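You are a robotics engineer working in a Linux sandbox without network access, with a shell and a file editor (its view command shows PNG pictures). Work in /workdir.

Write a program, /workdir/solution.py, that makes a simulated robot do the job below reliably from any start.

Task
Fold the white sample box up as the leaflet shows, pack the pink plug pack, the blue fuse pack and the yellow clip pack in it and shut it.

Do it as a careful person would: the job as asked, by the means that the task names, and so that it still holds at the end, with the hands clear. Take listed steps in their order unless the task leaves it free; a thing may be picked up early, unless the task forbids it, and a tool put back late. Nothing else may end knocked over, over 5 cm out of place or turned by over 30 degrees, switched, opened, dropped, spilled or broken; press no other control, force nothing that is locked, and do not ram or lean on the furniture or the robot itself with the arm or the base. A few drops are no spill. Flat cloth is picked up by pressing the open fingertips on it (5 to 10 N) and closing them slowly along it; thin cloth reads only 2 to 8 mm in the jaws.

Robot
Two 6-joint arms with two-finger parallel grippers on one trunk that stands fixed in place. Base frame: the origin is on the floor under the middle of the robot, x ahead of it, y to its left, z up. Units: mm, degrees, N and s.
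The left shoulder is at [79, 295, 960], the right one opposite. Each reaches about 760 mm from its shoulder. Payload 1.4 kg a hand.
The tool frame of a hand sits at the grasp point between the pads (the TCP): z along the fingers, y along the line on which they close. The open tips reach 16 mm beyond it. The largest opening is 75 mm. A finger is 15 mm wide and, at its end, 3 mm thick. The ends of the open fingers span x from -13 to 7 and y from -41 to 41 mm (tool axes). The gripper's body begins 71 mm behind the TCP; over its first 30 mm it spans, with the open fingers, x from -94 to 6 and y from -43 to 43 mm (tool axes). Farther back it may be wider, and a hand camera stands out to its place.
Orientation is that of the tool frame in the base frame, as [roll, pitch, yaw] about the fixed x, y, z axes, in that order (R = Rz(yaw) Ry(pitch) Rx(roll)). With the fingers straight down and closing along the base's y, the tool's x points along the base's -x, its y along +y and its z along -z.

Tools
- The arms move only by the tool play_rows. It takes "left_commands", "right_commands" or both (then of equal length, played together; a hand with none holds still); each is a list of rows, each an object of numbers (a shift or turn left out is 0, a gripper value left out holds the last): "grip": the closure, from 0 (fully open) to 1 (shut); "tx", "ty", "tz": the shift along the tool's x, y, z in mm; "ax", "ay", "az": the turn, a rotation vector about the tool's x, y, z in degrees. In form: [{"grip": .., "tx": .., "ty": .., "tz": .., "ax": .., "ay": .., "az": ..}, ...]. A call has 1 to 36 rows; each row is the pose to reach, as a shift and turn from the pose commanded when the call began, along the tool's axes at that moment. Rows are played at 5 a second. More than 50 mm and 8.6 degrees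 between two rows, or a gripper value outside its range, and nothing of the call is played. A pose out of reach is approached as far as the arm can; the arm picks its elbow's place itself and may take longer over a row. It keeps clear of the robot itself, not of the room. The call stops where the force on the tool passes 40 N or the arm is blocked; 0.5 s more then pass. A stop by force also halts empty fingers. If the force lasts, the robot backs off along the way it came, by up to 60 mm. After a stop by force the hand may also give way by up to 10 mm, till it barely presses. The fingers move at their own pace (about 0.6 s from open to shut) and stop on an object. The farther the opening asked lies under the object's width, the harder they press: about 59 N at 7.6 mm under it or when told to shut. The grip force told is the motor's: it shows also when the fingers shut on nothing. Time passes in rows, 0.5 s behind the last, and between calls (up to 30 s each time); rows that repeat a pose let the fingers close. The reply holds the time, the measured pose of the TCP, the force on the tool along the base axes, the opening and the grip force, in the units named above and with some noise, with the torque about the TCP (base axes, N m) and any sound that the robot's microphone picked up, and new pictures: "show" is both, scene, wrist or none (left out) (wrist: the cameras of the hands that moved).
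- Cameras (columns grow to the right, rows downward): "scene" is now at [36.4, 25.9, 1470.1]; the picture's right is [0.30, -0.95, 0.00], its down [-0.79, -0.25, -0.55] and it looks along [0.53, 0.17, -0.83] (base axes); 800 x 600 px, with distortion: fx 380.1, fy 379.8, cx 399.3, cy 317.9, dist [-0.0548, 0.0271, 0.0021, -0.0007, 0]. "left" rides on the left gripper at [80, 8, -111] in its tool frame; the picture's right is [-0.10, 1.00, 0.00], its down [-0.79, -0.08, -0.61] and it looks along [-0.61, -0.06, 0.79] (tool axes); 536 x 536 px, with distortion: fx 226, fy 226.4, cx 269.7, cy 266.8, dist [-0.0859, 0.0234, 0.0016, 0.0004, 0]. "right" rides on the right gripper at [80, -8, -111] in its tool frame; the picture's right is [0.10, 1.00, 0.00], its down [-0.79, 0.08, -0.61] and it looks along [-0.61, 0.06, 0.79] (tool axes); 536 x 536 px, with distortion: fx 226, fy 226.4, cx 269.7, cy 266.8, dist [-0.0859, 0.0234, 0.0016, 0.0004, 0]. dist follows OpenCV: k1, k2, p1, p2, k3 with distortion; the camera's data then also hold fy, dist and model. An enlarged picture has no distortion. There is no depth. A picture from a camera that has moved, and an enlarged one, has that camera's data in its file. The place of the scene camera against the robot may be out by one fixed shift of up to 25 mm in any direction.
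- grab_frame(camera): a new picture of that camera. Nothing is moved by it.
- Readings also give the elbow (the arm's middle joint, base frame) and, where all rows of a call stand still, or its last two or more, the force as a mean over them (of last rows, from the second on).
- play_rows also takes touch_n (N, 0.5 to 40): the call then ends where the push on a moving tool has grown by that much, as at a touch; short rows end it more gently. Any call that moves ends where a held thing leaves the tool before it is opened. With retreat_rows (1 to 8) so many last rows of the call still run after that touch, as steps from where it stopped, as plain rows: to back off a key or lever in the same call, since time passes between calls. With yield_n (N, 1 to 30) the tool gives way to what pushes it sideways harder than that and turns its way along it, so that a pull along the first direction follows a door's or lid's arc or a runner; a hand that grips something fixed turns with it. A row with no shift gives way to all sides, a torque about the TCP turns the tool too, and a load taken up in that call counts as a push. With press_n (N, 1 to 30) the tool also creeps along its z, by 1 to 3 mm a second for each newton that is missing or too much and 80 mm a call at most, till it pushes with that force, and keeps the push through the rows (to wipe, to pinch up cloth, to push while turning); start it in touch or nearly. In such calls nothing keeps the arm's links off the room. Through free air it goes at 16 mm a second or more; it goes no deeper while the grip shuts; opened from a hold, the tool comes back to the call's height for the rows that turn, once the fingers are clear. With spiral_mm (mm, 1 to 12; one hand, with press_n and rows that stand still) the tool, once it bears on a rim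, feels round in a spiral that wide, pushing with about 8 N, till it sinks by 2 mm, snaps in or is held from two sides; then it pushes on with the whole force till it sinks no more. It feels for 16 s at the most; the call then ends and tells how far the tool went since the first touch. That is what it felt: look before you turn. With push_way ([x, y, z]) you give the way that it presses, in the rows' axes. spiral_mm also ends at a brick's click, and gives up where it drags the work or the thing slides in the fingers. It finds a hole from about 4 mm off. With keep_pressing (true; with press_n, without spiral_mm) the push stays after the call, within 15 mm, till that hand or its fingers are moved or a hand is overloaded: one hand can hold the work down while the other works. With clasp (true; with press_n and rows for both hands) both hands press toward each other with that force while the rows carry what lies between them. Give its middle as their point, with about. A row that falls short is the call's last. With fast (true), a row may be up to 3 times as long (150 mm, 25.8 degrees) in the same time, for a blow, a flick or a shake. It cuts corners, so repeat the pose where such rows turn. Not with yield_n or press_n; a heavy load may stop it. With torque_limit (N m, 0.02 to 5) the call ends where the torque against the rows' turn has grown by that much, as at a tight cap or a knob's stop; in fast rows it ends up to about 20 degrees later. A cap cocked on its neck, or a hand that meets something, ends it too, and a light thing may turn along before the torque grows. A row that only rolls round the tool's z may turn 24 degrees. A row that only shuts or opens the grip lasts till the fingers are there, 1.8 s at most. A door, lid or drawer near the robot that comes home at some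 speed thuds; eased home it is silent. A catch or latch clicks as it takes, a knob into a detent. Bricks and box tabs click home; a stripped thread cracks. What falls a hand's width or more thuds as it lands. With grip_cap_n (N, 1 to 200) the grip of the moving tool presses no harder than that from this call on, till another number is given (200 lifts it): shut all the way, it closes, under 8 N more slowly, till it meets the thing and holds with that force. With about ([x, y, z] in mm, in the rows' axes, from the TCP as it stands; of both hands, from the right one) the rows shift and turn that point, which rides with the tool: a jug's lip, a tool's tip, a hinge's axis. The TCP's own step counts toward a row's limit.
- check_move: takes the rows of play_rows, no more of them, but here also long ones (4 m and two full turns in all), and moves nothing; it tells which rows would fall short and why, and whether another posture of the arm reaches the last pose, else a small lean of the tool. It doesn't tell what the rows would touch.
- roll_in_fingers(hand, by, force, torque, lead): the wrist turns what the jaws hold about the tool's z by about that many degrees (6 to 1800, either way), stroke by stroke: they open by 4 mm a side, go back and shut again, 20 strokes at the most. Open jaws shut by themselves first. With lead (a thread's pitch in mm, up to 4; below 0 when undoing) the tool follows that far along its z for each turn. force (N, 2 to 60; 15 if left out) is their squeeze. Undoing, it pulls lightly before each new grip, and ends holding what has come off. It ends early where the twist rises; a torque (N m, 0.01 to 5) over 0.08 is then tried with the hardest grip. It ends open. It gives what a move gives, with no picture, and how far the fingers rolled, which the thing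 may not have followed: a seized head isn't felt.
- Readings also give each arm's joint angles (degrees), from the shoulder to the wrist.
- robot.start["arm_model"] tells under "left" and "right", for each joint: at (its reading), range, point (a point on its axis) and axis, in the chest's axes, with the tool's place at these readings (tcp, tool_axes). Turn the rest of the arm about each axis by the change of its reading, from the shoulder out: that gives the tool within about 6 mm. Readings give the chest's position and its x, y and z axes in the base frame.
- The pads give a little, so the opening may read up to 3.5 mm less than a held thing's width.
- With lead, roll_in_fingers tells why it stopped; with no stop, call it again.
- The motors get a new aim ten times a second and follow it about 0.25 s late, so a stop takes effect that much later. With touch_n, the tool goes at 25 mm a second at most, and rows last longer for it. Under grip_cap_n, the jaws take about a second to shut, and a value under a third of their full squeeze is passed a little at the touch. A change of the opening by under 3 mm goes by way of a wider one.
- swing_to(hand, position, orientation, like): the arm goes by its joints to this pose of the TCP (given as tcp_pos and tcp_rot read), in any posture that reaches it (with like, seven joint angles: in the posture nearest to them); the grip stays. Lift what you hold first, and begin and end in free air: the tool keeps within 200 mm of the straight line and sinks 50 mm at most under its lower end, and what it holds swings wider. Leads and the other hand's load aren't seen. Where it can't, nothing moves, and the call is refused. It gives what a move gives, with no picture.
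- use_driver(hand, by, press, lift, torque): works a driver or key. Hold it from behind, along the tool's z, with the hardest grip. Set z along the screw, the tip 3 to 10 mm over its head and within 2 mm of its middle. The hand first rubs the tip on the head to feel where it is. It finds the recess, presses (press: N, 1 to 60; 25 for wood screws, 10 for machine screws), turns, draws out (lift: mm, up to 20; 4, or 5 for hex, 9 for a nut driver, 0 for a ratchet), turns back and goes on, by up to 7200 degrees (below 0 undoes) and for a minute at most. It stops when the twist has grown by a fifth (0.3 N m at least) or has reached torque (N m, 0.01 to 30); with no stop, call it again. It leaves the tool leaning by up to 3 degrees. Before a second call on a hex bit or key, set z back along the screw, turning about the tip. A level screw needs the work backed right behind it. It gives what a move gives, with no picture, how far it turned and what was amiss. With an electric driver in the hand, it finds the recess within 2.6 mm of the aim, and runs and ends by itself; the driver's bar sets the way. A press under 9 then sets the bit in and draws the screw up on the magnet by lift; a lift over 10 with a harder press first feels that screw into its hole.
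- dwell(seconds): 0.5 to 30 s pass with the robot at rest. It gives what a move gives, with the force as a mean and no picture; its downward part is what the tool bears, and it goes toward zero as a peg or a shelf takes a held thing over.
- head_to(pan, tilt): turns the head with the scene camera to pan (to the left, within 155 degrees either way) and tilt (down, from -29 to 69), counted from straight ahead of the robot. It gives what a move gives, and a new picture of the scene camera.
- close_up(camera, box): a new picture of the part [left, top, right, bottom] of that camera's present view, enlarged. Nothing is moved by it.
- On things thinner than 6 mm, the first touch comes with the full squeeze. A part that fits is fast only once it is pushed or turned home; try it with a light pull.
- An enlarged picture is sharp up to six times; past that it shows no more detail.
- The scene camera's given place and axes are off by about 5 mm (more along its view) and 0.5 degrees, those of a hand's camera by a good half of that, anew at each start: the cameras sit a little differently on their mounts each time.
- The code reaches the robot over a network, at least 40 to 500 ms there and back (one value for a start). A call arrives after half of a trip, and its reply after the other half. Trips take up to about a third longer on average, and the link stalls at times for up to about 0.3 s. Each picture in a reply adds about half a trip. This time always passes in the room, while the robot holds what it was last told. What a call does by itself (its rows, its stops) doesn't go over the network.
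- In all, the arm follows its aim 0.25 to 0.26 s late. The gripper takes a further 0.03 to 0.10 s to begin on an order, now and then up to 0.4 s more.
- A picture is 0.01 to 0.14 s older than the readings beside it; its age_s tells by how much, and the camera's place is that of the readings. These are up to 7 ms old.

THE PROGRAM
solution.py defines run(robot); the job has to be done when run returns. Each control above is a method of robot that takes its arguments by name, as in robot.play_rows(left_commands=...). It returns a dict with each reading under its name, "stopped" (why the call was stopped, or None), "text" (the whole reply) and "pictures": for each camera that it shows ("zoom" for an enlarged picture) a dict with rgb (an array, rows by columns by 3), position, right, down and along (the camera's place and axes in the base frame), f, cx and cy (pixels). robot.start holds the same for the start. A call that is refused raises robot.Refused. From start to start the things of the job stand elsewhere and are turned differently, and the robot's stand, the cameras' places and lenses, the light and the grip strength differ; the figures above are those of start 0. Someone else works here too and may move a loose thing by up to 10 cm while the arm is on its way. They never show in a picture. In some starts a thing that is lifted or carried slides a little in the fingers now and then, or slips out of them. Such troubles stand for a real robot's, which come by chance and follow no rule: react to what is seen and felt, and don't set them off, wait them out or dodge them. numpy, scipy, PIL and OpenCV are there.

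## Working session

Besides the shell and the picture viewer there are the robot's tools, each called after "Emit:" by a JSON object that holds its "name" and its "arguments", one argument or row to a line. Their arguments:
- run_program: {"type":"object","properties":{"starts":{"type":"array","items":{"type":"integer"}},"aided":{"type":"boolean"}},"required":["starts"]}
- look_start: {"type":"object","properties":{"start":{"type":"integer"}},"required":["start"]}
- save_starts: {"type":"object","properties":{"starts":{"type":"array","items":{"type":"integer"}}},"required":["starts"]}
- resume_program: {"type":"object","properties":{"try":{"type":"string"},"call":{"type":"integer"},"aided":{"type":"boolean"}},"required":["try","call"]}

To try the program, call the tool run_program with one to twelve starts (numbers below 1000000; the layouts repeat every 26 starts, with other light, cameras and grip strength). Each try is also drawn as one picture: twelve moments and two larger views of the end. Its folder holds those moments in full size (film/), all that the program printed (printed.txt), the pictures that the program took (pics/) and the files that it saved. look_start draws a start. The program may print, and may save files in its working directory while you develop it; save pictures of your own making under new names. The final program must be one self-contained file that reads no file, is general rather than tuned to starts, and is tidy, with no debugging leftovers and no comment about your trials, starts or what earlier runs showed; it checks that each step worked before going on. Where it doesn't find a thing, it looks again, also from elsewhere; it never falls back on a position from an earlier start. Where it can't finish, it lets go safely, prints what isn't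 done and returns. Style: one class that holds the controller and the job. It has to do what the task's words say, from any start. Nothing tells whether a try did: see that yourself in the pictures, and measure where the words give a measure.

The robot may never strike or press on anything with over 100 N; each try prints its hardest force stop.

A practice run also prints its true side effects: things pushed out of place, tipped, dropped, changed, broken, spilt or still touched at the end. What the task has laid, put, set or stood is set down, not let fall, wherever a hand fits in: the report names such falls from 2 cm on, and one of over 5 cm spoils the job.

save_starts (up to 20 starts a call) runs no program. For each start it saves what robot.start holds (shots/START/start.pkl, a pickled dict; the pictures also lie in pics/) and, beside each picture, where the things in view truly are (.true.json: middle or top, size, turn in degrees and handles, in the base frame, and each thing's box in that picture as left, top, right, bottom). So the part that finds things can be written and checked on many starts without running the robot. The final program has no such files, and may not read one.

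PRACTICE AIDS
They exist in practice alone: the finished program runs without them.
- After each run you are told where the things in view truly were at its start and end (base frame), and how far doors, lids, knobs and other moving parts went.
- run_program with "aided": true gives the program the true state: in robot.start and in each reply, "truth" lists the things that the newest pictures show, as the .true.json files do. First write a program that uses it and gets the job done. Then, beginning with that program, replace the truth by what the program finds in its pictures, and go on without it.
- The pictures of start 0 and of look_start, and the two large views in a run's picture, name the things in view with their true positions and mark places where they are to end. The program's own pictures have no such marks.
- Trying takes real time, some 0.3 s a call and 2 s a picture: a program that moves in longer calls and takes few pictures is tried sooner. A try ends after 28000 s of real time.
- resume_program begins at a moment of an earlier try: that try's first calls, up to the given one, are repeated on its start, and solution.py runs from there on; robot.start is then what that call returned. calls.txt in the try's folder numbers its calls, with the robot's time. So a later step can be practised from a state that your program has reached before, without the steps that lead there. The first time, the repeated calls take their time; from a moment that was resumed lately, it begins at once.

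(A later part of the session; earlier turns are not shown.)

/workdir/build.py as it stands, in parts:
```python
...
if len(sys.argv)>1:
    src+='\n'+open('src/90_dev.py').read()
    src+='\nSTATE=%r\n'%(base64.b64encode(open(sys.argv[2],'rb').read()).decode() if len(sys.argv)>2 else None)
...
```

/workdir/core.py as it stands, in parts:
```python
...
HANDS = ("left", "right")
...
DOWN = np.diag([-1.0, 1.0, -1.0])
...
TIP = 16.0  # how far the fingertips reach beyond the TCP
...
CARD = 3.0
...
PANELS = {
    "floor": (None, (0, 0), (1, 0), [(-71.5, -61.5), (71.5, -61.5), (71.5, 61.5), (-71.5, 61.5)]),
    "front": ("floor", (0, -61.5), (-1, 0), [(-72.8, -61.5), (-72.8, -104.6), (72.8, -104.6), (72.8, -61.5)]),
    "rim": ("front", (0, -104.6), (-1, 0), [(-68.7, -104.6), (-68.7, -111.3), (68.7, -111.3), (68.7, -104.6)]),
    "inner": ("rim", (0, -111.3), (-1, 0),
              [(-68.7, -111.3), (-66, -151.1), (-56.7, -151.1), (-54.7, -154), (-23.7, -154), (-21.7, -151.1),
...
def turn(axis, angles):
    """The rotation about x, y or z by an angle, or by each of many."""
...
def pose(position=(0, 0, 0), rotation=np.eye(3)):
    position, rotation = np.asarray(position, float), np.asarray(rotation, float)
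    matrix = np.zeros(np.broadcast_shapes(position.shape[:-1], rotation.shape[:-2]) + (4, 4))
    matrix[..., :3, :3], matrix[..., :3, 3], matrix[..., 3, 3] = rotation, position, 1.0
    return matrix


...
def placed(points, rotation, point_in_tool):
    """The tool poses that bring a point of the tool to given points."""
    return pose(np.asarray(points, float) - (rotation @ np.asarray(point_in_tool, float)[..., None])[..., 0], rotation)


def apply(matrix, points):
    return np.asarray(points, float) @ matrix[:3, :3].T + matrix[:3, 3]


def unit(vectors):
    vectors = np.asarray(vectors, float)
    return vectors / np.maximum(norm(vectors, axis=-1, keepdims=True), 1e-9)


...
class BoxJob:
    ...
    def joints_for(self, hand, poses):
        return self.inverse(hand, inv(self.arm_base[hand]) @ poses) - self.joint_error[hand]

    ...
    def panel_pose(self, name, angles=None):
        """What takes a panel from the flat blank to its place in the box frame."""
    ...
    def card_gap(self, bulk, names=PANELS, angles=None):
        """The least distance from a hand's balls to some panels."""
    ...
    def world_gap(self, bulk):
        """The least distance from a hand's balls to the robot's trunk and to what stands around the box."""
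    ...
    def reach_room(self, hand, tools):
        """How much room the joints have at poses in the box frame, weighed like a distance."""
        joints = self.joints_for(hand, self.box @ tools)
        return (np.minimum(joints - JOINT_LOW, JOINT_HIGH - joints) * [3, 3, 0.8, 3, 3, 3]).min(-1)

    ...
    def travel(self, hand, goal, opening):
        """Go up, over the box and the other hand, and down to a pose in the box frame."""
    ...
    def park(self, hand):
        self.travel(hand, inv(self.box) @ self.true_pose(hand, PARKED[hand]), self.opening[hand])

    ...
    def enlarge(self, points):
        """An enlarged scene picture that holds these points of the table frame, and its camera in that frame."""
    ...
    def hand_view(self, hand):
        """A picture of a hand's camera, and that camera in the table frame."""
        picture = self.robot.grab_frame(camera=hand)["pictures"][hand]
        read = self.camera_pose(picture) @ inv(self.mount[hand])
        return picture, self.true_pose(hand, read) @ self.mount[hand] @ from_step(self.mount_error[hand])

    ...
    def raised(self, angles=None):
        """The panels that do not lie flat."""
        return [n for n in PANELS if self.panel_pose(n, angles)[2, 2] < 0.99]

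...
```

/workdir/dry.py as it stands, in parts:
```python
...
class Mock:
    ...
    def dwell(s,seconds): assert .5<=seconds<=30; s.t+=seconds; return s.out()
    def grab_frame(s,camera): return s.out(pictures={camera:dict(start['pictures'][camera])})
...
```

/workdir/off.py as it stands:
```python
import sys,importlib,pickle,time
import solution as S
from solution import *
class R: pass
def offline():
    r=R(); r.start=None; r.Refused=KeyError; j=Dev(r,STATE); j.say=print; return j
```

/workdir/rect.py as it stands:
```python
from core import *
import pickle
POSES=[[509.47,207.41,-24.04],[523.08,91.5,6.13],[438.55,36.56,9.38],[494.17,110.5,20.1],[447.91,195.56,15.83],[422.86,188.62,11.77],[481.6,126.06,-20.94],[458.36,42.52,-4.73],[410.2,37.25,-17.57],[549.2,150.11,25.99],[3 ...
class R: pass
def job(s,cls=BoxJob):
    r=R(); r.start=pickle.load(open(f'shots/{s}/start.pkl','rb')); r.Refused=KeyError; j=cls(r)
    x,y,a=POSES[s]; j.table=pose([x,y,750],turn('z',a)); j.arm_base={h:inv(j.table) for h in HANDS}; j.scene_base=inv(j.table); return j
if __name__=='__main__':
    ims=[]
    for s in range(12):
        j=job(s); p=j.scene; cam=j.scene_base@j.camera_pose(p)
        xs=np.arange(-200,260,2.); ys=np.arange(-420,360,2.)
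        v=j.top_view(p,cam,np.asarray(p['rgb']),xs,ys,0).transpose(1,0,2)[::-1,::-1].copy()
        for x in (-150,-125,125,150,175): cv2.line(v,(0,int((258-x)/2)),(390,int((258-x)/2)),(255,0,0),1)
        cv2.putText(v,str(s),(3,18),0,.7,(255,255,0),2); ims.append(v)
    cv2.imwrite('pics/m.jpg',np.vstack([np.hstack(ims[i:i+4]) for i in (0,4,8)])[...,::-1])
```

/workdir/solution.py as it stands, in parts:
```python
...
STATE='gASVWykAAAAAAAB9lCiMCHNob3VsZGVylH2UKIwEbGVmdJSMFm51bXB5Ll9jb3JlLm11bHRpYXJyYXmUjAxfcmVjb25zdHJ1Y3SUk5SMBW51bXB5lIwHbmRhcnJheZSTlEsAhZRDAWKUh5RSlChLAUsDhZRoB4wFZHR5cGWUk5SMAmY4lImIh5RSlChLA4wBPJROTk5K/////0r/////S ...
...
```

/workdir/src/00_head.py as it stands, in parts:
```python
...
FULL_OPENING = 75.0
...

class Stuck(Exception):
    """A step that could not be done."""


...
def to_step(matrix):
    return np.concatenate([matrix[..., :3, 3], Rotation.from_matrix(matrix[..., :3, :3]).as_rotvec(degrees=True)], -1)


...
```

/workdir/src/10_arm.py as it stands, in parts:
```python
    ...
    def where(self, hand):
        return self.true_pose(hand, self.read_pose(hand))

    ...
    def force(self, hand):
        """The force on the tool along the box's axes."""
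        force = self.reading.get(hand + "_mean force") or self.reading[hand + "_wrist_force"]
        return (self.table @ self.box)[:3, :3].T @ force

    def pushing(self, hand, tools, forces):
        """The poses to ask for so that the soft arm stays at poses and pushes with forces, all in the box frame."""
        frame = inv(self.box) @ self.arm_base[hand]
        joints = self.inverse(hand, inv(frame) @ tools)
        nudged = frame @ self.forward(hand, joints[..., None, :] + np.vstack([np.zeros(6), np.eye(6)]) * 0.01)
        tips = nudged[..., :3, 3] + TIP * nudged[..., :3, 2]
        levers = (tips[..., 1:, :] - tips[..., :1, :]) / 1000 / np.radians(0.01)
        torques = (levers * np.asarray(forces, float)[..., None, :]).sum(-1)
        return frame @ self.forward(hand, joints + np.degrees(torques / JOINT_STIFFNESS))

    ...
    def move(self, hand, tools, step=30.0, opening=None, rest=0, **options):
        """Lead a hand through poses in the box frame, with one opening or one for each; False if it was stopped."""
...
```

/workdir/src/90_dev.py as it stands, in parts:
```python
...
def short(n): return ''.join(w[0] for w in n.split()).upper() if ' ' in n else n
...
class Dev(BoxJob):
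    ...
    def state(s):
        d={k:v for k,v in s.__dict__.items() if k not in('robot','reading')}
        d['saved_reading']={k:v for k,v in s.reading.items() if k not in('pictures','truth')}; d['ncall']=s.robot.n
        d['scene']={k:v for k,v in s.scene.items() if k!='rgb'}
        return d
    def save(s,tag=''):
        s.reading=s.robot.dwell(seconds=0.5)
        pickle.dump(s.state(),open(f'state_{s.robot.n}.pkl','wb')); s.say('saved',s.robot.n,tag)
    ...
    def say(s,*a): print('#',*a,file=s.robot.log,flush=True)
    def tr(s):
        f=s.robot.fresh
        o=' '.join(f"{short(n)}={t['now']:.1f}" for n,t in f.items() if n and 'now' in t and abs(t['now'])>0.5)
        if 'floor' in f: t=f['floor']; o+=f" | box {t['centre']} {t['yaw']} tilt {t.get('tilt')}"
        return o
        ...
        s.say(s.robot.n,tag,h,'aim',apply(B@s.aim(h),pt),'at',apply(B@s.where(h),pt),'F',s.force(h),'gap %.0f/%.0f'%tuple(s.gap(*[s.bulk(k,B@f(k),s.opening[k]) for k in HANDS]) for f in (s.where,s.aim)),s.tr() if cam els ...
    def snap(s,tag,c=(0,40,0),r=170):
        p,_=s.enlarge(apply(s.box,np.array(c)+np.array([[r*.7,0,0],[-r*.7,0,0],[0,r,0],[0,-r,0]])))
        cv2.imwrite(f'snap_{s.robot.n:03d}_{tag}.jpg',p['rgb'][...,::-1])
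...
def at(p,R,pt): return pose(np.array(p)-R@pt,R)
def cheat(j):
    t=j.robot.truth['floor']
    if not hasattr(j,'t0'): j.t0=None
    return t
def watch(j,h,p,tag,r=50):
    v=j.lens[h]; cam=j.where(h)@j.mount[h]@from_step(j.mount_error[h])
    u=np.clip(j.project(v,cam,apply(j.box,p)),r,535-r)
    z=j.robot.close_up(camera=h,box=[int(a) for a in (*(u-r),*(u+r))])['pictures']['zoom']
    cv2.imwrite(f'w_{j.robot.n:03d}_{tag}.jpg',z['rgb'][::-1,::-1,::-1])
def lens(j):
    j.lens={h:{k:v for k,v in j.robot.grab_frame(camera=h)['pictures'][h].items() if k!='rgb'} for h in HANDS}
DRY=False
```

View /workdir/pics/m.jpg

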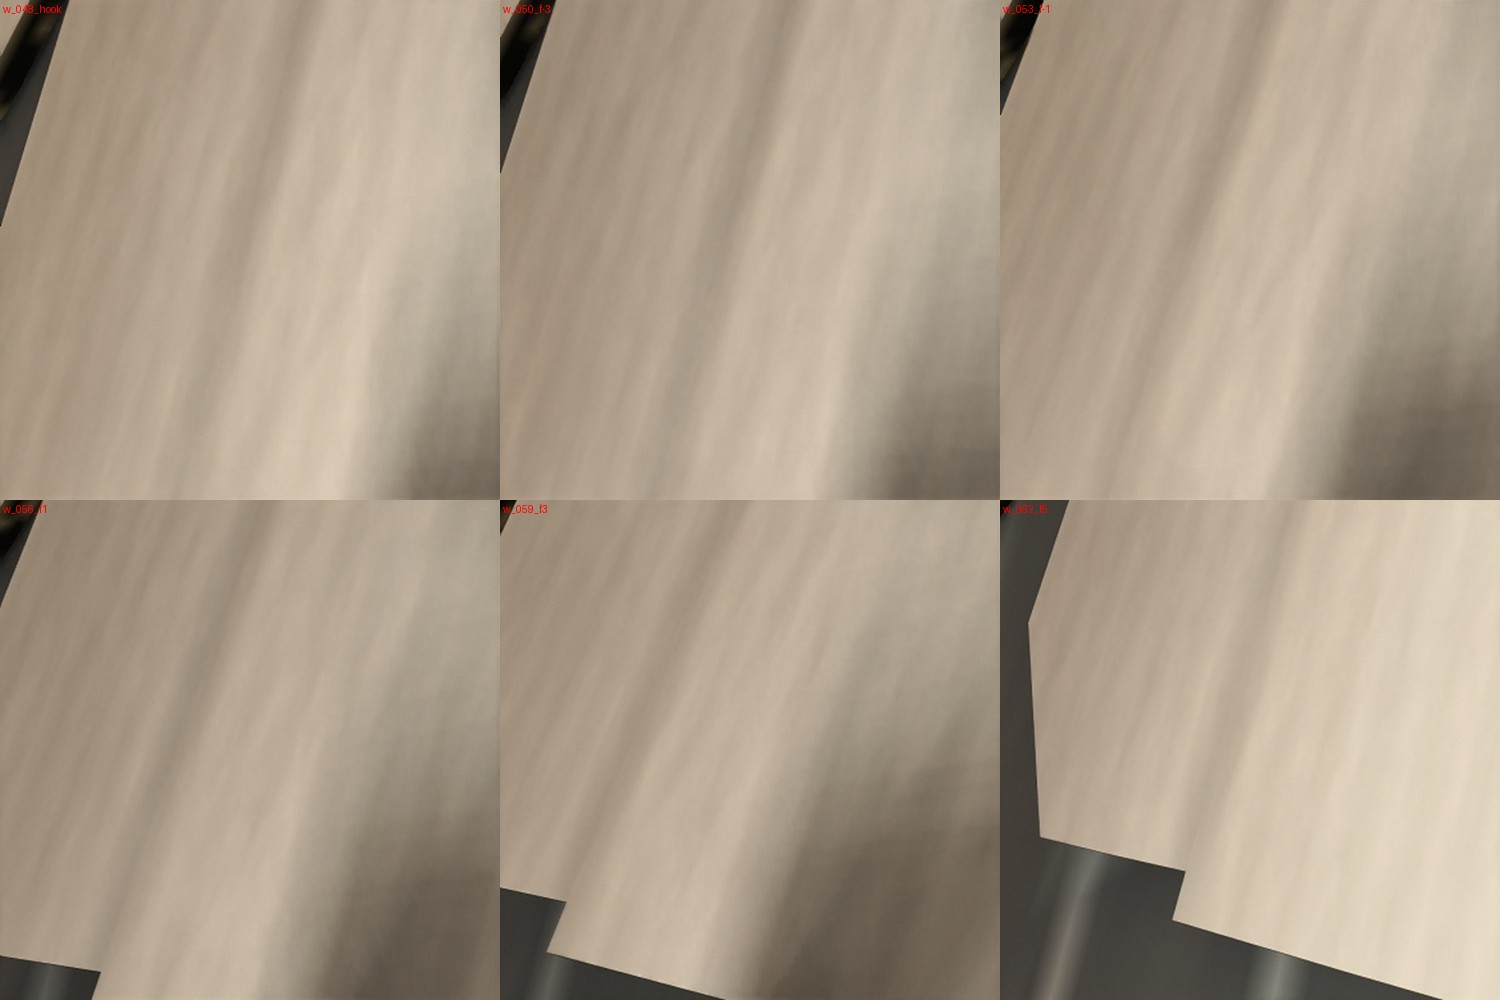

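```bash
cd /workdir && python3 - <<'E'
s=open('src/10_arm.py').read()
s=s.replace('''    def pushing(self, hand, tools, forces):
        """The poses to ask for so that the soft arm stays at poses and pushes with forces, all in the box frame."""''','''    def pushing(self, hand, tools, forces, point_in_tool=(0, 0, TIP)):
        """The poses to ask for so that the soft arm stays at poses and pushes with forces, both in the box frame."""''')
s=s.replace('''        tips = nudged[..., :3, 3] + TIP * nudged[..., :3, 2]
''','''        tips = nudged[..., :3, 3] + (nudged[..., :3, :3] * np.asarray(point_in_tool)[..., None, None, :]).sum(-1)
''')
open('src/10_arm.py','w').write(s)
E
cat > src/40_fold.py <<'E'
    # ---------------------------------------------------------------- folding a panel with one hand

    def pinch_frame(self, panel, along):
        """A frame on a crease with x toward the panel's free edge, and the panel's width."""
        _, point, axis, outline = PANELS[panel]
        crease = pose([*point, 0], turn("z", np.degrees(np.arctan2(axis[0], -axis[1])))) @ pose([0, along, 0])
        return crease, apply(inv(crease), np.c_[outline, np.zeros(len(outline))])[:, 0].max()

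    def pinch_poses(self, hand, crease, flip, inset, rows):
        """Poses and aims of a hand whose inner fingertip stands on the card, inset from a crease.

        A row holds the inward roll, the opening, the tip's height over the card, the push down, the pull inward
        and the share of the push that the outer fingertip bears.
        """
        roll, opening, height, down, inward, share = np.array(rows, float).T
        rotations = turn("y", -roll) @ turn("z", 90 * flip) @ DOWN
        inner = np.c_[0 * roll, flip * opening / 2, 0 * roll + TIP]
        lift = 2 * np.sin(np.radians(np.maximum(roll, 0)))
        tools = crease @ placed(np.c_[0 * roll - inset, 0 * roll, CARD + height + lift], rotations, inner)
        forces = np.c_[-inward, 0 * roll, -down] @ crease[:3, :3].T
        return tools, self.pushing(hand, tools, forces, inner - np.outer(share * flip * opening, [0, 1, 0]))

    @staticmethod
    def pinched_angle(width, inset, roll, opening):
        """How far a panel is bent when the outer finger bears on it."""
        beyond = opening - inset * np.cos(np.radians(roll)) - CARD / 2
        if beyond > 0:
            return roll + np.degrees(np.arccos(min(beyond / width, 1)))
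        return roll + 90 + np.degrees(np.arctan2(-beyond, inset * np.sin(np.radians(roll)) + CARD))

E
cat > exp/e23.py <<'E'
def run(robot):
    j=Dev(robot,STATE); h='left'; panel='near side'; flip=1
    C,W=j.pinch_frame(panel,-20); D=70-W; N=22
    for top in range(44,10,-2):
        T,A=j.pinch_poses(h,C,flip,D,[(top,w,0,N,8,0) for w in (70,15)])
        if min(j.reach_room(h,T).min()-8,j.reach_room(h,A).min())>2: break
    j.say('top',top)
    def go(rows,tag,opening,step=14,D=D,**k):
        T,A=j.pinch_poses(h,C,flip,D,rows); j.move(h,A,step,opening,**k)
        w=j.reading[h+'_gripper_width']; g=j.reading[h+'_grip_force']; P=inv(j.box@C)@j.where(h); roll=np.degrees(np.arcsin(P[0,2]))
        i=apply(P,(0,flip*w/2,16)); o=apply(P,(0,-flip*w/2,16)); F=j.force(h)@C[:3,:3]
        j.robot.grab_frame(camera=h)
        j.say(j.robot.n,tag,'w %.1f g %.1f roll %.1f'%(w,g,roll),'in',i,'out',o,'F',F,'est %.0f'%j.pinched_angle(W,-i[0],roll,w),j.tr())
    j.travel(h,j.pinch_poses(h,C,flip,D,[(-2.3,75,12,0,0,0)])[0][0],75)
    go([(-2.3,75,-8,0,0,0),(-2.3,75,0,N,0,.35)],'press',75,10)
    go([(-2.3,72,0,N,4,.3),(-2.3,70,0,N,8,.15)],'engage',45,grip_cap_n=16,rest=2)
    j.save()
    go([(r,70-r/7,0,N,8,-.15) for r in np.linspace(3,top,6)],'roll',45,30)
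    for k in range(3):
        go([(top,75,0,N-6,0,0),(top,75,0,N-6,0,0),(2,75,0,N-6,0,0)],'back',75,30)
        if j.robot.fresh[panel]['now']<8: return
        go([(2,66,0,N,4,0),(2,62,0,N,6,0)],'shut',15,30,rest=2)
        go([(r,62-r,0,N,6,0) for r in np.linspace(8,top,5)],'roll',15,30,rest=3)
        if j.reading[h+'_gripper_width']<30: break
    j.robot.dwell(seconds=20)
    go([(top,22,0,N,6,0)],'dwelt',15)
    go([(top,50,0,N-6,0,0),(top,65,0,N-10,0,0),(top,65,0,0,0,0),(top-10,65,30,0,0,0)],'off',65,20)
    j.save()
E
./b e23 005 37 top
```

```text
# top 16
dry ok 0s
```

Emit:
{"name": "resume_program", "arguments": {
  "try": "runs/005_start7",
  "call": 37,
  "aided": true
}}

```text
start 7: the program ran to its end; ended at 118 s after 32 calls; force stops 0; side effects: none; picture: runs/036_start7/film.png
truly, at the start (base frame, mm): white sample box middle [458.0, 43.0, 751.0], turned -5.0 degrees; pink plug pack middle [357.0, -225.0, 759.0], turned -95.0 degrees; white sample box inside top [458.0, 44.0, 753.0], turned -5.0 degrees; blue fuse pack middle [452.0, -289.0, 759.0], turned 8.0 degrees; yellow clip pack middle [484.0, -187.0, 759.0], turned -68.0 degrees; blue trial plug middle [405.0, -365.0, 794.0], turned -90.0 degrees; white sample box left side middle [365.0, 50.0, 751.0], turned to -0.0 degrees (shut 90.0, open 0.0); white sample box left front ear middle [358.0, -35.0, 751.0], turned to -0.0 degrees (shut 90.0, open 0.0); red trial plug middle [405.0, -430.0, 794.0], turned -90.0 degrees; white sample box left back ear middle [372.0, 133.0, 751.0], turned to 0.0 degrees (shut 90.0, open 0.0); white sample box inner wall middle [447.0, -90.0, 751.0], turned to 0.0 degrees (shut 90.0, open 0.0); white twin adaptor middle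 [507.0, -400.0, 786.0], turned -90.0 degrees; white sample box front wall middle [451.0, -40.0, 751.0], turned to -0.0 degrees (shut 90.0, open 0.0); white sample box wall top middle [449.0, -65.0, 751.0], turned to -0.0 degrees (shut 90.0, open 0.0); white sample box back wall middle [465.0, 126.0, 751.0], turned to -0.0 degrees (shut 90.0, open 0.0); white sample box left lid wing middle [389.0, 213.0, 751.0], turned to 0.0 degrees (shut 90.0, open 0.0)
truly, at the end (base frame, mm): white sample box middle [460.0, 44.0, 752.0], turned -5.0 degrees; pink plug pack middle [357.0, -225.0, 759.0], turned -95.0 degrees; white sample box inside top [460.0, 45.0, 753.0], turned -5.0 degrees; blue fuse pack middle [452.0, -289.0, 759.0], turned 8.0 degrees; yellow clip pack middle [484.0, -187.0, 759.0], turned -68.0 degrees; white sample box left side middle [368.0, 51.0, 757.0], turned to 15.8 degrees (shut 90.0, open 0.0); white sample box left back ear middle [375.0, 134.0, 757.0], turned to 0.1 degrees (shut 90.0, open 0.0); white sample box back wall middle [467.0, 127.0, 752.0], turned to 0.0 degrees (shut 90.0, open 0.0); white sample box left front ear middle [361.0, -34.0, 757.0], turned to -0.0 degrees (shut 90.0, open 0.0); white sample box front wall middle [453.0, -39.0, 752.0], turned to 0.1 degrees (shut 90.0, open 0.0); white sample box wall top middle [450.0, -64.0, 752.0], turned to 0.0 degrees (shut 90.0, open 0.0); white sample box left lid wing middle [391.0, 214.0, 752.0], turned to -0.0 degrees (shut 90.0, open 0.0); white sample box lid middle [473.0, 204.0, 752.0], turned to -0.0 degrees (shut 90.0, open 0.0); white sample box inner wall middle [448.0, -89.0, 752.0], turned to 0.0 degrees (shut 90.0, open 0.0); white sample box right side middle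 [552.0, 36.0, 752.0], turned to 0.0 degrees (shut 90.0, open 0.0); white sample box right back ear middle [559.0, 118.0, 752.0], turned to 0.2 degrees (shut 90.0, open 0.0)
truly, parts that move: white sample box left side turns from 90 (shut) to 0 (open) degrees: -0 at the start, -0 to 37.4 on the way, 15.8 at the end; white sample box left front ear turns from 90 (shut) to 0 (open) degrees: -0 at the start, -0 to -0 on the way, -0 at the end; white sample box left back ear turns from 90 (shut) to 0 (open) degrees: 0 at the start, 0 to 0.1 on the way, 0.1 at the end; white sample box inner wall turns from 90 (shut) to 0 (open) degrees: 0 at the start, 0 to 0 on the way, 0 at the end; white sample box front wall turns from 90 (shut) to 0 (open) degrees: -0 at the start, -0 to 0.1 on the way, 0.1 at the end; white sample box wall top turns from 90 (shut) to 0 (open) degrees: -0 at the start, -0 to -0 on the way, 0 at the end; white sample box back wall turns from 90 (shut) to 0 (open) degrees: -0 at the start, -0 to 0.3 on the way, 0 at the end; white sample box left lid wing turns from 90 (shut) to 0 (open) degrees: 0 at the start, 0 to 0 on the way, -0 at the end
```

```bash
cd /workdir && ./lg
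```

```text
/workdir/runs/036_start7
# top 16
# 40 press w 74.2 g 0.2 roll -1.7 in [-22.3  -1.2   0.6] out [51.9 -1.3 -1.6] F [-3.8  1.9 27.2] est -2  | box [458.0, 43.0, 751.0] -5.0 tilt 0
# 42 engage w 69.4 g 14.4 roll -1.9 in [-23.2   0.7   1.7] out [46.1  0.8 -0.6] F [ 9.6  1.3 25.7] est -2  | box [456.0, 43.0, 751.0] -5.0 tilt 0
# saved 43 
# 45 roll w 66.2 g 13.4 roll 16.0 in [-24.6   0.9   2.5] out [39.1  0.9 20.7] F [ 4.7  2.9 23. ] est 33 NS=30.0 | box [456.0, 43.0, 751.0] -5.0 tilt 0
# 47 back w 74.9 g 0.1 roll 2.8 in [-21.3  -0.    2.3] out [53.5 -0.2  6. ] F [ 0.1  1.7 20.5] est 3 NS=9.1 | box [456.0, 43.0, 751.0] -5.0 tilt 0
# 49 shut w 68.5 g 13.3 roll 2.5 in [-22.5   0.3   1.4] out [46.   0.   4.5] F [ 7.7  0.6 25.3] est 3 NS=10.0 | box [456.0, 43.0, 751.0] -5.0 tilt 0
# 51 roll w 61.1 g 9.9 roll 18.7 in [-20.5   0.3   2.4] out [37.4  0.4 22. ] F [ 6.1  2.2 24.9] est 40 NS=35.9 | box [456.0, 43.0, 751.0] -5.0 tilt 0
# 53 back w 74.6 g 0.0 roll 3.9 in [-15.7  -0.5   1.9] out [58.7 -0.5  7. ] F [ 0.8  3.1 22.6] est 4 NS=13.8 | box [456.0, 43.0, 751.0] -5.0 tilt 0
# 55 shut w 62.4 g 14.6 roll 3.0 in [-17.   -0.3   1.5] out [45.3 -0.5  4.8] F [ 6.4  2.  26. ] est 3 NS=13.9 | box [456.0, 43.0, 751.0] -5.0 tilt 0
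# 57 roll w 54.7 g 9.1 roll 19.2 in [-14.5   0.3   2.8] out [37.1  0.2 20.8] F [ 5.8  2.1 24.6] est 42 NS=37.3 | box [457.0, 43.0, 751.0] -5.0 tilt 0
# 59 back w 74.6 g 0.0 roll 5.7 in [-7.3 -1.   2.3] out [67.  -0.9  9.7] F [ 0.2  2.9 22.3] est 6 NS=15.5 | box [457.0, 43.0, 751.0] -5.0 tilt 0
# 61 shut w 53.1 g 14.9 roll 4.4 in [-8.1 -1.   1.4] out [44.8 -1.   5.5] F [ 6.8  2.2 26.7] est 4 NS=15.7 | box [457.0, 43.0, 751.0] -5.0 tilt 0
# 63 roll w 43.8 g 8.1 roll 20.7 in [-2.7 -0.5  3. ] out [38.3 -0.3 18.5] F [ 6.2  1.9 24.2] est 43 NS=34.0 | box [457.0, 43.0, 751.0] -5.0 tilt 0
# 66 dwelt w 39.7 g 13.3 roll 23.2 in [ 0.5 -1.   2.4] out [37.  -0.6 18.1] F [ 9.5  0.8 24. ] est 49 NS=33.9 | box [458.0, 43.0, 751.0] -5.0 tilt 0
# 68 off w 64.6 g 0.1 roll 6.3 in [-28.7   2.1  30. ] out [35.5  2.2 37.1] F [-1.8  1.5  0.6] est 43 NS=15.8 | box [460.0, 44.0, 752.0] -5.0 tilt 0
# saved 69 
```

```bash
cd /workdir
python3 - <<'E'
from rect import *
np.set_printoptions(precision=0,suppress=True,linewidth=200)
j=job(0); print(j.robot.start['arm_model']['left']['range'])
def best(j,panel,alongs,ws,hands=('left',),D=None):
    out=(-9,)
    for h in hands:
      for a in alongs:
        for flip in (1,-1):
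            C,W=j.pinch_frame(panel,a); d=D or 70-W
            rs=np.arange(-2,51,2)
            T,A=j.pinch_poses(h,C,flip,d,[(r,w,0,20,7,0) for r in rs for w in ws])
            ok=(np.minimum(j.reach_room(h,T)-8,j.reach_room(h,A)-2).reshape(len(rs),-1)); ok[:4]=ok[:4,:1]
            ok=np.cumprod(ok.min(1)>0).sum()
            if ok: out=max(out,(int(rs[ok-1]),a,flip,h[0]))
    return out
for s in range(13):
    j=job(s); r=[best(j,'near side',(-45,-20,0,20,45),ws,HANDS) for ws in ((70,64),(70,45),(70,15))]
    sh=apply(inv(j.table),j.shoulder['left'])[:2]; P=[]
    for panel,al,c in (('far side',(-45,-20,0,20,45),(80,0)),('far wing',(-5,10,28),(70,170)),('flap',(-35,0,35),(0,215))):
        u=unit(sh-c)
        for d in range(0,150,10):
            j.box=pose([*(u*d),0]); b=best(j,panel,al,(72,15))
            if b[0]>=30: break
        P.append((d,b[1:3]))
    for d in range(0,150,10):
        j.box=pose([*(unit(sh-(0,170))*d),0]); b=best(j,'near wing',(5,-10,-28),(72,10))
        if b[0]>=28: break
    print(s,r,P,d,b)
E
```

```text
[[-148.0, 173.0], [-88.0, 118.0], [0.0, 0.0], [2.0, 175.0], [-88.0, 88.0], [2.0, 178.0], [-118.0, 118.0]]
0 [(26, 45, 1, 'l'), (26, 45, 1, 'l'), (24, 45, 1, 'l')] [(10, (0, -1)), (40, (-5, -1)), (40, (35, -1))] 100 (28, 5, -1, 'l')
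1 [(20, -45, 1, 'l'), (18, -45, 1, 'l'), (16, -45, 1, 'l')] [(30, (45, 1)), (0, (28, 1)), (0, (35, -1))] 30 (28, 5, -1, 'l')
2 [(30, -45, 1, 'l'), (30, -45, 1, 'l'), (28, -45, 1, 'l')] [(0, (45, -1)), (0, (28, 1)), (0, (35, -1))] 0 (40, -10, -1, 'l')
3 [(28, -45, 1, 'l'), (26, -45, 1, 'l'), (24, -45, 1, 'l')] [(20, (45, -1)), (0, (28, 1)), (0, (35, -1))] 0 (38, -10, -1, 'l')
4 [(40, -45, -1, 'l'), (40, -45, -1, 'l'), (38, -45, -1, 'l')] [(0, (45, 1)), (0, (28, 1)), (0, (35, -1))] 0 (38, 5, 1, 'l')
5 [(42, -45, -1, 'l'), (42, -45, -1, 'l'), (42, -45, -1, 'l')] [(0, (45, 1)), (0, (28, 1)), (0, (35, -1))] 0 (40, 5, 1, 'l')
6 [(26, 45, -1, 'l'), (24, 45, 1, 'l'), (24, 45, -1, 'l')] [(20, (45, -1)), (20, (28, -1)), (0, (35, -1))] 50 (28, 5, 1, 'l')
7 [(30, -45, -1, 'l'), (28, -45, -1, 'l'), (26, -45, -1, 'l')] [(0, (45, 1)), (0, (28, 1)), (0, (35, -1))] 10 (28, 5, -1, 'l')
8 [(32, 45, -1, 'r'), (30, 45, -1, 'r'), (30, -45, -1, 'l')] [(0, (45, 1)), (0, (28, 1)), (0, (35, -1))] 0 (28, 5, 1, 'l')
9 [(20, -45, 1, 'l'), (18, -45, 1, 'l'), (16, -45, 1, 'l')] [(50, (45, -1)), (0, (28, 1)), (0, (35, -1))] 0 (32, -10, -1, 'l')
10 [(44, -45, -1, 'l'), (42, 20, -1, 'l'), (42, 0, -1, 'l')] [(0, (45, 1)), (0, (28, 1)), (0, (35, -1))] 0 (40, 5, 1, 'l')
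11 [(42, -45, 1, 'l'), (42, -45, 1, 'l'), (40, -20, 1, 'l')] [(0, (45, 1)), (0, (28, 1)), (0, (35, -1))] 0 (44, 5, -1, 'l')
12 [(28, -20, -1, 'l'), (26, 0, -1, 'l'), (26, -45, -1, 'l')] [(10, (45, 1)), (0, (28, 1)), (0, (35, -1))] 30 (28, 5, 1, 'l')
```

```bash
cd /workdir && cat >> src/40_fold.py <<'E'
    def plan_pinch(self, panel, inset, openings):
        """The hand, the place along the crease and the way round that let a pinch roll farthest, and that roll."""
        rolls, others = np.arange(-2, 43, 2), [n for n in self.raised() if n != panel and PANELS[n][0] != panel]
        plans = [(0, -2, "left", 0, 1)]
        for hand in HANDS:
            heading = (inv(self.box) @ self.where(hand))[:3, 0]
            for rank, along in enumerate(PINCH_PLACES[panel]):
                for flip in (1, -1):
                    rows = [(r, openings[r > 10], 0, PINCH_PUSH, PINCH_PULL, 0) for r in rolls]
                    tools, aims = self.pinch_poses(hand, self.pinch_frame(panel, along)[0], flip, inset, rows)
                    room = np.minimum(self.reach_room(hand, tools) - 8, self.reach_room(hand, aims) - 2)
                    if room[0] > 0:
                        bulk = self.bulk(hand, tools, openings[1])
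                        room = np.minimum(room, self.world_gap(bulk) - 3)
                        room = np.minimum(room, self.card_gap(bulk, others) - 3) if others else room
                    count = np.cumprod(room > 0).sum()
                    if count:
                        bonus = 3 * (hand == "left") + 2 * (heading @ tools[0, :3, 0]) - 0.7 * rank
                        plans.append((min(rolls[count - 1], 36) + min(room[0], 20) / 5 + bonus, rolls[count - 1], hand, along, flip))
        return max(plans)[1:]

    def pinch(self, panel, goal):
        """Stand one fingertip beside a crease, take the panel's edge with the other, and roll and close the hand.

        It gives the angle to which the panel was bent.
        """
        width, angle = self.pinch_frame(panel, 0)[1], np.radians(self.angle[panel])
        edge = width * np.cos(angle) + CARD / 2 * np.sin(angle)
        inset = min(FULL_OPENING - 5 - edge, width + 6)
        span = inset + edge
        top, hand, along, flip = self.plan_pinch(panel, inset, (span, span - 10 - 45 * np.sin(angle)))
        if top < 10:
            raise Stuck("the box's %s is out of reach" % panel)
        crease = self.pinch_frame(panel, along)[0]
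        shut = max((w for w in range(5, 60) if self.pinched_angle(width, inset, top, w) >= goal), default=5)

        def play(rows, opening, step=30.0, **options):
            self.move(hand, self.pinch_poses(hand, crease, flip, inset, rows)[1], step, opening, **options)
            self.note(hand, crease, flip, width)
            return self.reading[hand + "_gripper_width"]

        above = (-2.3, FULL_OPENING, 12 + width * np.sin(angle), 0, 0, 0)
        self.travel(hand, self.pinch_poses(hand, crease, flip, inset, [above])[0][0], FULL_OPENING)
        play([(-2.3, FULL_OPENING, -8, 0, 0, 0), (-2.3, FULL_OPENING, 0, PINCH_PUSH, 2, 0.35)], FULL_OPENING, 12.0)
        span = play([(-2.3, span, 0, PINCH_PUSH, 5, 0.3), (-2.3, span, 0, PINCH_PUSH, PINCH_PULL, 0.15)], shut,
                    grip_cap_n=PINCH_GRIP, rest=2)
        rolls = np.linspace(3, top, 2 + int(top / 8))
        spans = np.maximum(span - rolls * (0.2 + 0.8 * np.sin(angle)), shut)
        span = play([(r, w, 0, PINCH_PUSH, PINCH_PULL, -0.1) for r, w in zip(rolls, spans)], shut, rest=3)
        span = play([(top, span, 0, PINCH_PUSH, PINCH_PULL, 0)], shut, rest=2)
        tool = inv(self.box @ crease) @ self.where(hand)
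        reached = self.pinched_angle(width, -apply(tool, (0, flip * span / 2, TIP))[0], np.degrees(np.arcsin(tool[0, 2])), span)
        if reached > goal - 15:
            self.reading = self.robot.dwell(seconds=20)
            self.note(hand, crease, flip, width)
        wide = FULL_OPENING
        play([(top, (span + wide) / 2, 0, 16, 2, 0), (top, wide, 0, 12, 0, 0), (top, wide, 0, 8, 0, 0), (top, wide, 0, 0, 0, 0),
              (top, wide, 15, 0, 0, 0), (0, wide, 60, 0, 0, 0)], wide)
        self.angle[panel] = max(self.angle[panel], 0.6 * (reached - 15))
        self.look(hand, [panel])
        return reached

    def bend(self, panel, goal, enough):
        """Bend a panel over toward an angle till it springs back no farther than to another."""
        for _ in range(9):
            self.pinch(panel, goal)
            if self.angle[panel] >= enough:
                return
        raise Stuck("the box's %s would not fold up" % panel)

E
python3 - <<'E'
h=open('src/00_head.py').read()
h=h.replace('''

class Stuck''','''
# Pinching a panel: the places along its crease that suit, and the forces down, inward and between the fingers.
PINCH_PLACES = {"near side": (0, 22, -22, 45, -45), "far side": (0, 22, -22, 45, -45), "near wing": (-10, 3, -27),
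                "far wing": (10, -3, 27), "flap": (0, 20, -20, 38, -38)}
PINCH_PUSH, PINCH_PULL, PINCH_GRIP = 20.0, 9.0, 16.0


class Stuck''',1)
open('src/00_head.py','w').write(h)
d=open('src/90_dev.py').read()
a=d.index('def cheat('); b=d.index('def watch(')
d=d[:a]+d[b:]
d=d.replace('''    def snap(s,''','''    verbose=True
    def note(s,h,C,flip,W):
        if not s.verbose: return
        w=s.reading[h+'_gripper_width']; g=s.reading[h+'_grip_force']; P=inv(s.box@C)@s.where(h); roll=np.degrees(np.arcsin(P[0,2]))
        i=apply(P,(0,flip*w/2,16)); o=apply(P,(0,-flip*w/2,16)); F=s.force(h)@C[:3,:3]
        if w>72: return
        s.robot.grab_frame(camera=h)
        s.say(s.robot.n,h[0],flip,'w %.0f g %.0f roll %.0f'%(w,g,roll),'in',i[::2],'out',o[::2],'F',F.round(),'est %.0f'%s.pinched_angle(W,-i[0],roll,w),s.tr().split('|')[0])
    def true_state(s,fresh):
        ang={**getattr(s,'true_angle',dict.fromkeys(PANELS,0.)),**{n:t['now'] for n,t in fresh.items() if n and 'now' in t}}; s.true_angle=ang
        names=[n for n in fresh if n and 'centre' in fresh[n]]
        mid=lambda n:(np.min(PANELS[n][3],0)+np.max(PANELS[n][3],0))/2
        names=[n for n in names if 'wing' not in n and n!='inner']
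        a=np.array([apply(s.panel_pose(n,ang),[*mid(n),1.5]) for n in names])[:,:2]; b=np.array([fresh[n]['centre'] for n in names])[:,:2]
        za=(a-a.mean(0))@[1,1j]; zb=(b-b.mean(0))@[1,1j]; yaw=np.degrees(np.angle((zb*za.conj()).sum())); R=turn('z',yaw)
        return pose([*(b.mean(0)-R[:2,:2]@a.mean(0)),750],R),ang
    true_table=pose([458.36,42.52,750],turn('z',-4.73))
    def look(s,h,panels=()):
        if h=='scene': s.robot.grab_frame(camera='scene'); pic,cam=s.enlarge(apply(s.box,[(x,y,0) for x in (-125,125) for y in (-165,260)]))
        else: pic,cam=s.hand_view(h)
        if DRY:
            for n in panels: s.angle[n]=min(95,s.angle[n]+25)
            return True
        B,ang=s.true_state(s.robot.fresh); B=inv(s.true_table)@B
        pickle.dump(dict(pic=pic,cam=cam,hand=h,box=s.box,angle=dict(s.angle),tbox=B,tangle=ang,panels=panels,state=s.state()),open(f'look_{s.robot.n:03d}.pkl','wb'))
        s.box=B; s.angle=dict(ang)
        s.say(s.robot.n,'LOOK',to_step(B)[[0,1,5]],' '.join(f'{short(n)}={a:.0f}' for n,a in ang.items() if abs(a)>1)); return True
    def snap(s,''')
open('src/90_dev.py','w').write(d)
E
cat > exp/e24.py <<'E'
def run(robot):
    j=Dev(robot,STATE); lens(j)
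    j.park('right')
    pp=j.plan_pinch
    j.plan_pinch=lambda *a:(lambda r:(min(r[0],20),)+r[1:])(pp(*a))
    try: j.bend('near side',143,76)
    except Stuck as e: j.say(e)
    del j.plan_pinch
    j.save()
    j.bend('far side',143,76)
    j.save()
E
sed -i "s/if k not in('robot','reading')}/if k not in('robot','reading') and not callable(v)}/" src/90_dev.py
./b e24 005 37
```

```text
Traceback (most recent call last):
  File "/workdir/dry.py", line 36, in <module>
    t=time.time(); S.run(Mock()); print('dry ok %.0fs'%(time.time()-t))
                   ~~~~~^^^^^^^^
  File "/workdir/solution.py", line 794, in run
    try: j.bend('near side',143,76)
         ~~~~~~^^^^^^^^^^^^^^^^^^^^
  File "/workdir/solution.py", line 688, in bend
    self.pinch(panel, goal)
    ~~~~~~~~~~^^^^^^^^^^^^^
  File "/workdir/solution.py", line 653, in pinch
    top, hand, along, flip = self.plan_pinch(panel, inset, (span, span - 10 - 45 * np.sin(angle)))
                             ~~~~~~~~~~~~~~~^^^^^^^^^^^^^^^^^^^^^^^^^^^^^^^^^^^^^^^^^^^^^^^^^^^^^^
  File "/workdir/solution.py", line 793, in <lambda>
    j.plan_pinch=lambda *a:(lambda r:(min(r[0],20),)+r[1:])(pp(*a))
                                                            ~~^^^^
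  File "/workdir/solution.py", line 631, in plan_pinch
    rows = [(r, openings[r > 10], 0, PINCH_PUSH, PINCH_PULL, 0) for r in rolls]
                ~~~~~~~~^^^^^^^^
TypeError: tuple indices must be integers or slices, not numpy.bool
```

```bash
cd /workdir && sed -i 's/openings\[r > 10\]/openings[int(r > 10)]/' src/40_fold.py && ./b e24 005 37
```

```text
Traceback (most recent call last):
  File "/workdir/dry.py", line 36, in <module>
    t=time.time(); S.run(Mock()); print('dry ok %.0fs'%(time.time()-t))
                   ~~~~~^^^^^^^^
  File "/workdir/solution.py", line 798, in run
    j.bend('far side',143,76)
    ~~~~~~^^^^^^^^^^^^^^^^^^^
  File "/workdir/solution.py", line 688, in bend
    self.pinch(panel, goal)
    ~~~~~~~~~~^^^^^^^^^^^^^
  File "/workdir/solution.py", line 655, in pinch
    raise Stuck("the box's %s is out of reach" % panel)
solution.Stuck: the box's far side is out of reach
```

```bash
cd /workdir && python3 - <<'E'
from off import *
j=offline()
for along in (22,45):
  for flip in (1,-1):
    C,W=j.pinch_frame('far side',along)
    T,A=j.pinch_poses('left',C,flip,27,[(-2,70,0,20,9,0),(10,70,0,20,9,0)])
    print(along,flip,j.joints_for('left',T[0]),j.joints_for('left',A[0]),j.world_gap(j.bulk('left',T,60)))
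print(j.joint_error, apply(j.table@j.arm_base['left'],j.shoulder['left']), j.table[:3,3])
E
sed -i "s/^    j.bend('far side',143,76)$//; \$d" exp/e24.py; cat exp/e24.py; ./b e24 005 37
```

```text
22 1 [ -22.2   85.1   13.3   86.5   -0.3 -106.7] [ -23.8   94.5   21.5   93.9   -3.7 -104.7] [36.6 43.7]
22 -1 [-30.7  85.3  13.3  86.1   0.   64.9] [-32.1  94.2  20.6  90.2   6.3  62.9] [36.6 43.7]
45 1 [ -19.9   85.1   13.3   86.6   -0.4 -104.3] [ -21.3   94.5   21.4   93.9   -4.  -102.3] [36.6 43.7]
45 -1 [-28.5  85.3  13.3  86.2  -0.1  67. ] [-29.9  94.1  20.6  90.6   6.1  65. ] [36.6 43.7]
{'left': array([ 0.1, -0. ,  0.5, -3.1,  1.6, -0.4]), 'right': array([ 0.4, -0.1,  0.3,  4.7,  3.7, -0.2])} [ 50.7 297.5 953.6] [463.4  38.5 744.5]
def run(robot):
    j=Dev(robot,STATE); lens(j)
    j.park('right')
    pp=j.plan_pinch
    j.plan_pinch=lambda *a:(lambda r:(min(r[0],20),)+r[1:])(pp(*a))
    try: j.bend('near side',143,76)
    except Stuck as e: j.say(e)
    del j.plan_pinch
    j.save()

dry ok 0s
```

Emit:
{"name": "resume_program", "arguments": {
  "try": "runs/005_start7",
  "call": 37,
  "aided": true
}}

```text
start 7: the program ran to its end; ended at 130 s after 36 calls; force stops 0; side effects: none; picture: runs/037_start7/film.png
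truly, at the start (base frame, mm): white sample box middle [458.0, 43.0, 751.0], turned -5.0 degrees; pink plug pack middle [357.0, -225.0, 759.0], turned -95.0 degrees; white sample box inside top [458.0, 44.0, 753.0], turned -5.0 degrees; blue fuse pack middle [452.0, -289.0, 759.0], turned 8.0 degrees; yellow clip pack middle [484.0, -187.0, 759.0], turned -68.0 degrees; blue trial plug middle [405.0, -365.0, 794.0], turned -90.0 degrees; white sample box left side middle [365.0, 50.0, 751.0], turned to -0.0 degrees (shut 90.0, open 0.0); white sample box left front ear middle [358.0, -35.0, 751.0], turned to -0.0 degrees (shut 90.0, open 0.0); red trial plug middle [405.0, -430.0, 794.0], turned -90.0 degrees; white sample box left back ear middle [372.0, 133.0, 751.0], turned to 0.0 degrees (shut 90.0, open 0.0); white sample box inner wall middle [447.0, -90.0, 751.0], turned to 0.0 degrees (shut 90.0, open 0.0); white twin adaptor middle [507.0, -400.0, 786.0], turned -90.0 degrees; white sample box front wall middle [451.0, -40.0, 751.0], turned to -0.0 degrees (shut 90.0, open 0.0); white sample box wall top middle [449.0, -65.0, 751.0], turned to -0.0 degrees (shut 90.0, open 0.0); white sample box back wall middle [465.0, 126.0, 751.0], turned to -0.0 degrees (shut 90.0, open 0.0); white sample box left lid wing middle [389.0, 213.0, 751.0], turned to 0.0 degrees (shut 90.0, open 0.0)
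truly, at the end (base frame, mm): white sample box middle [466.0, 42.0, 751.0], turned -6.0 degrees; pink plug pack middle [357.0, -225.0, 759.0], turned -95.0 degrees; white sample box inside top [466.0, 43.0, 753.0], turned -6.0 degrees; blue fuse pack middle [452.0, -289.0, 759.0], turned 8.0 degrees; yellow clip pack middle [484.0, -187.0, 759.0], turned -68.0 degrees; white sample box left back ear middle [400.0, 132.0, 773.0], turned to -0.8 degrees (shut 90.0, open 0.0); white sample box left side middle [392.0, 50.0, 773.0], turned to 81.3 degrees (shut 90.0, open 0.0); white sample box back wall middle [475.0, 125.0, 752.0], turned to 0.2 degrees (shut 90.0, open 0.0); white sample box left front ear middle [383.0, -35.0, 773.0], turned to -0.8 degrees (shut 90.0, open 0.0); white sample box left lid wing middle [401.0, 213.0, 752.0], turned to 0.0 degrees (shut 90.0, open 0.0); white sample box lid middle [483.0, 202.0, 752.0], turned to -0.2 degrees (shut 90.0, open 0.0); white sample box front wall middle [458.0, -41.0, 752.0], turned to 0.0 degrees (shut 90.0, open 0.0); white sample box wall top middle [455.0, -66.0, 752.0], turned to -0.0 degrees (shut 90.0, open 0.0); white sample box right back ear middle [567.0, 114.0, 752.0], turned to 0.1 degrees (shut 90.0, open 0.0); white sample box right side middle [559.0, 32.0, 752.0], turned to 0.2 degrees (shut 90.0, open 0.0); white sample box inner wall middle [452.0, -90.0, 752.0], turned to -0.0 degrees (shut 90.0, open 0.0)
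truly, parts that move: white sample box left side turns from 90 (shut) to 0 (open) degrees: -0 at the start, -0 to 136.5 on the way, 81.3 at the end; white sample box left front ear turns from 90 (shut) to 0 (open) degrees: -0 at the start, -4.4 to -0 on the way, -0.8 at the end; white sample box left back ear turns from 90 (shut) to 0 (open) degrees: 0 at the start, -4.3 to 0.1 on the way, -0.8 at the end; white sample box inner wall turns from 90 (shut) to 0 (open) degrees: 0 at the start, 0 to 0 on the way, -0 at the end; white sample box front wall turns from 90 (shut) to 0 (open) degrees: -0 at the start, -0 to 0.2 on the way, 0 at the end; white sample box wall top turns from 90 (shut) to 0 (open) degrees: -0 at the start, -0 to -0 on the way, -0 at the end; white sample box back wall turns from 90 (shut) to 0 (open) degrees: -0 at the start, -0 to 0.4 on the way, 0.2 at the end; white sample box left lid wing turns from 90 (shut) to 0 (open) degrees: 0 at the start, 0 to 0 on the way, 0 at the end
```

```bash
cd /workdir && ./lg
```

```text
/workdir/runs/037_start7
# 44 l -1 w 70 g 14 roll -2 in [-25.7   1.4] out [44.1 -1.3] F [ 9. -2. 23.] est 5  
# 46 l -1 w 53 g 8 roll 22 in [-14.4   2.6] out [35.2 22.6] F [ 7.  1. 20.] est 48 NS=33.7 
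# 48 l -1 w 42 g 8 roll 24 in [-2.9  2.8] out [35.2 20.1] F [ 8.  1. 19.] est 53 NS=29.8 
# 50 LOOK [ 1.1 -0.3 -0.4] NS=15
# 54 l -1 w 69 g 13 roll -2 in [-27.1   1. ] out [42.3 -1.3] F [ 9. -1. 21.] est 16 NS=15.1 
# 56 l -1 w 47 g 7 roll 22 in [-15.9   2.7] out [28.2 20.2] F [ 7.  1. 20.] est 65 NS=46.3 
# 58 l -1 w 39 g 14 roll 24 in [-7.7  2.6] out [27.6 18.3] F [ 8.  1. 20.] est 69 NS=43.1 
# 60 LOOK [ 8.3 -0.3 -1.1] NS=24
# 64 l -1 w 70 g 14 roll -2 in [-29.2   1.4] out [40.5 -1.2] F [ 9. -0. 22.] est 22 NS=24.4 
# 66 l -1 w 46 g 0 roll 19 in [-30.8   2.7] out [12.5 17.5] F [ 7.  0. 20.] est 88 NS=90.1 
# 68 l -1 w 22 g 6 roll 19 in [-28.4   2.8] out [-7.7  9.8] F [ 7.  0. 19.] est 137 NBE=-2.0 NS=135.6 NFE=-2.0 
# 70 l -1 w 21 g 4 roll 18 in [-29.    2.4] out [-8.7  9.2] F [ 4.  1. 18.] est 140 NBE=-4.3 NS=136.5 NFE=-4.4 
# 72 LOOK [ 7.9 -0.1 -1.2] NS=81
# saved 73 
```

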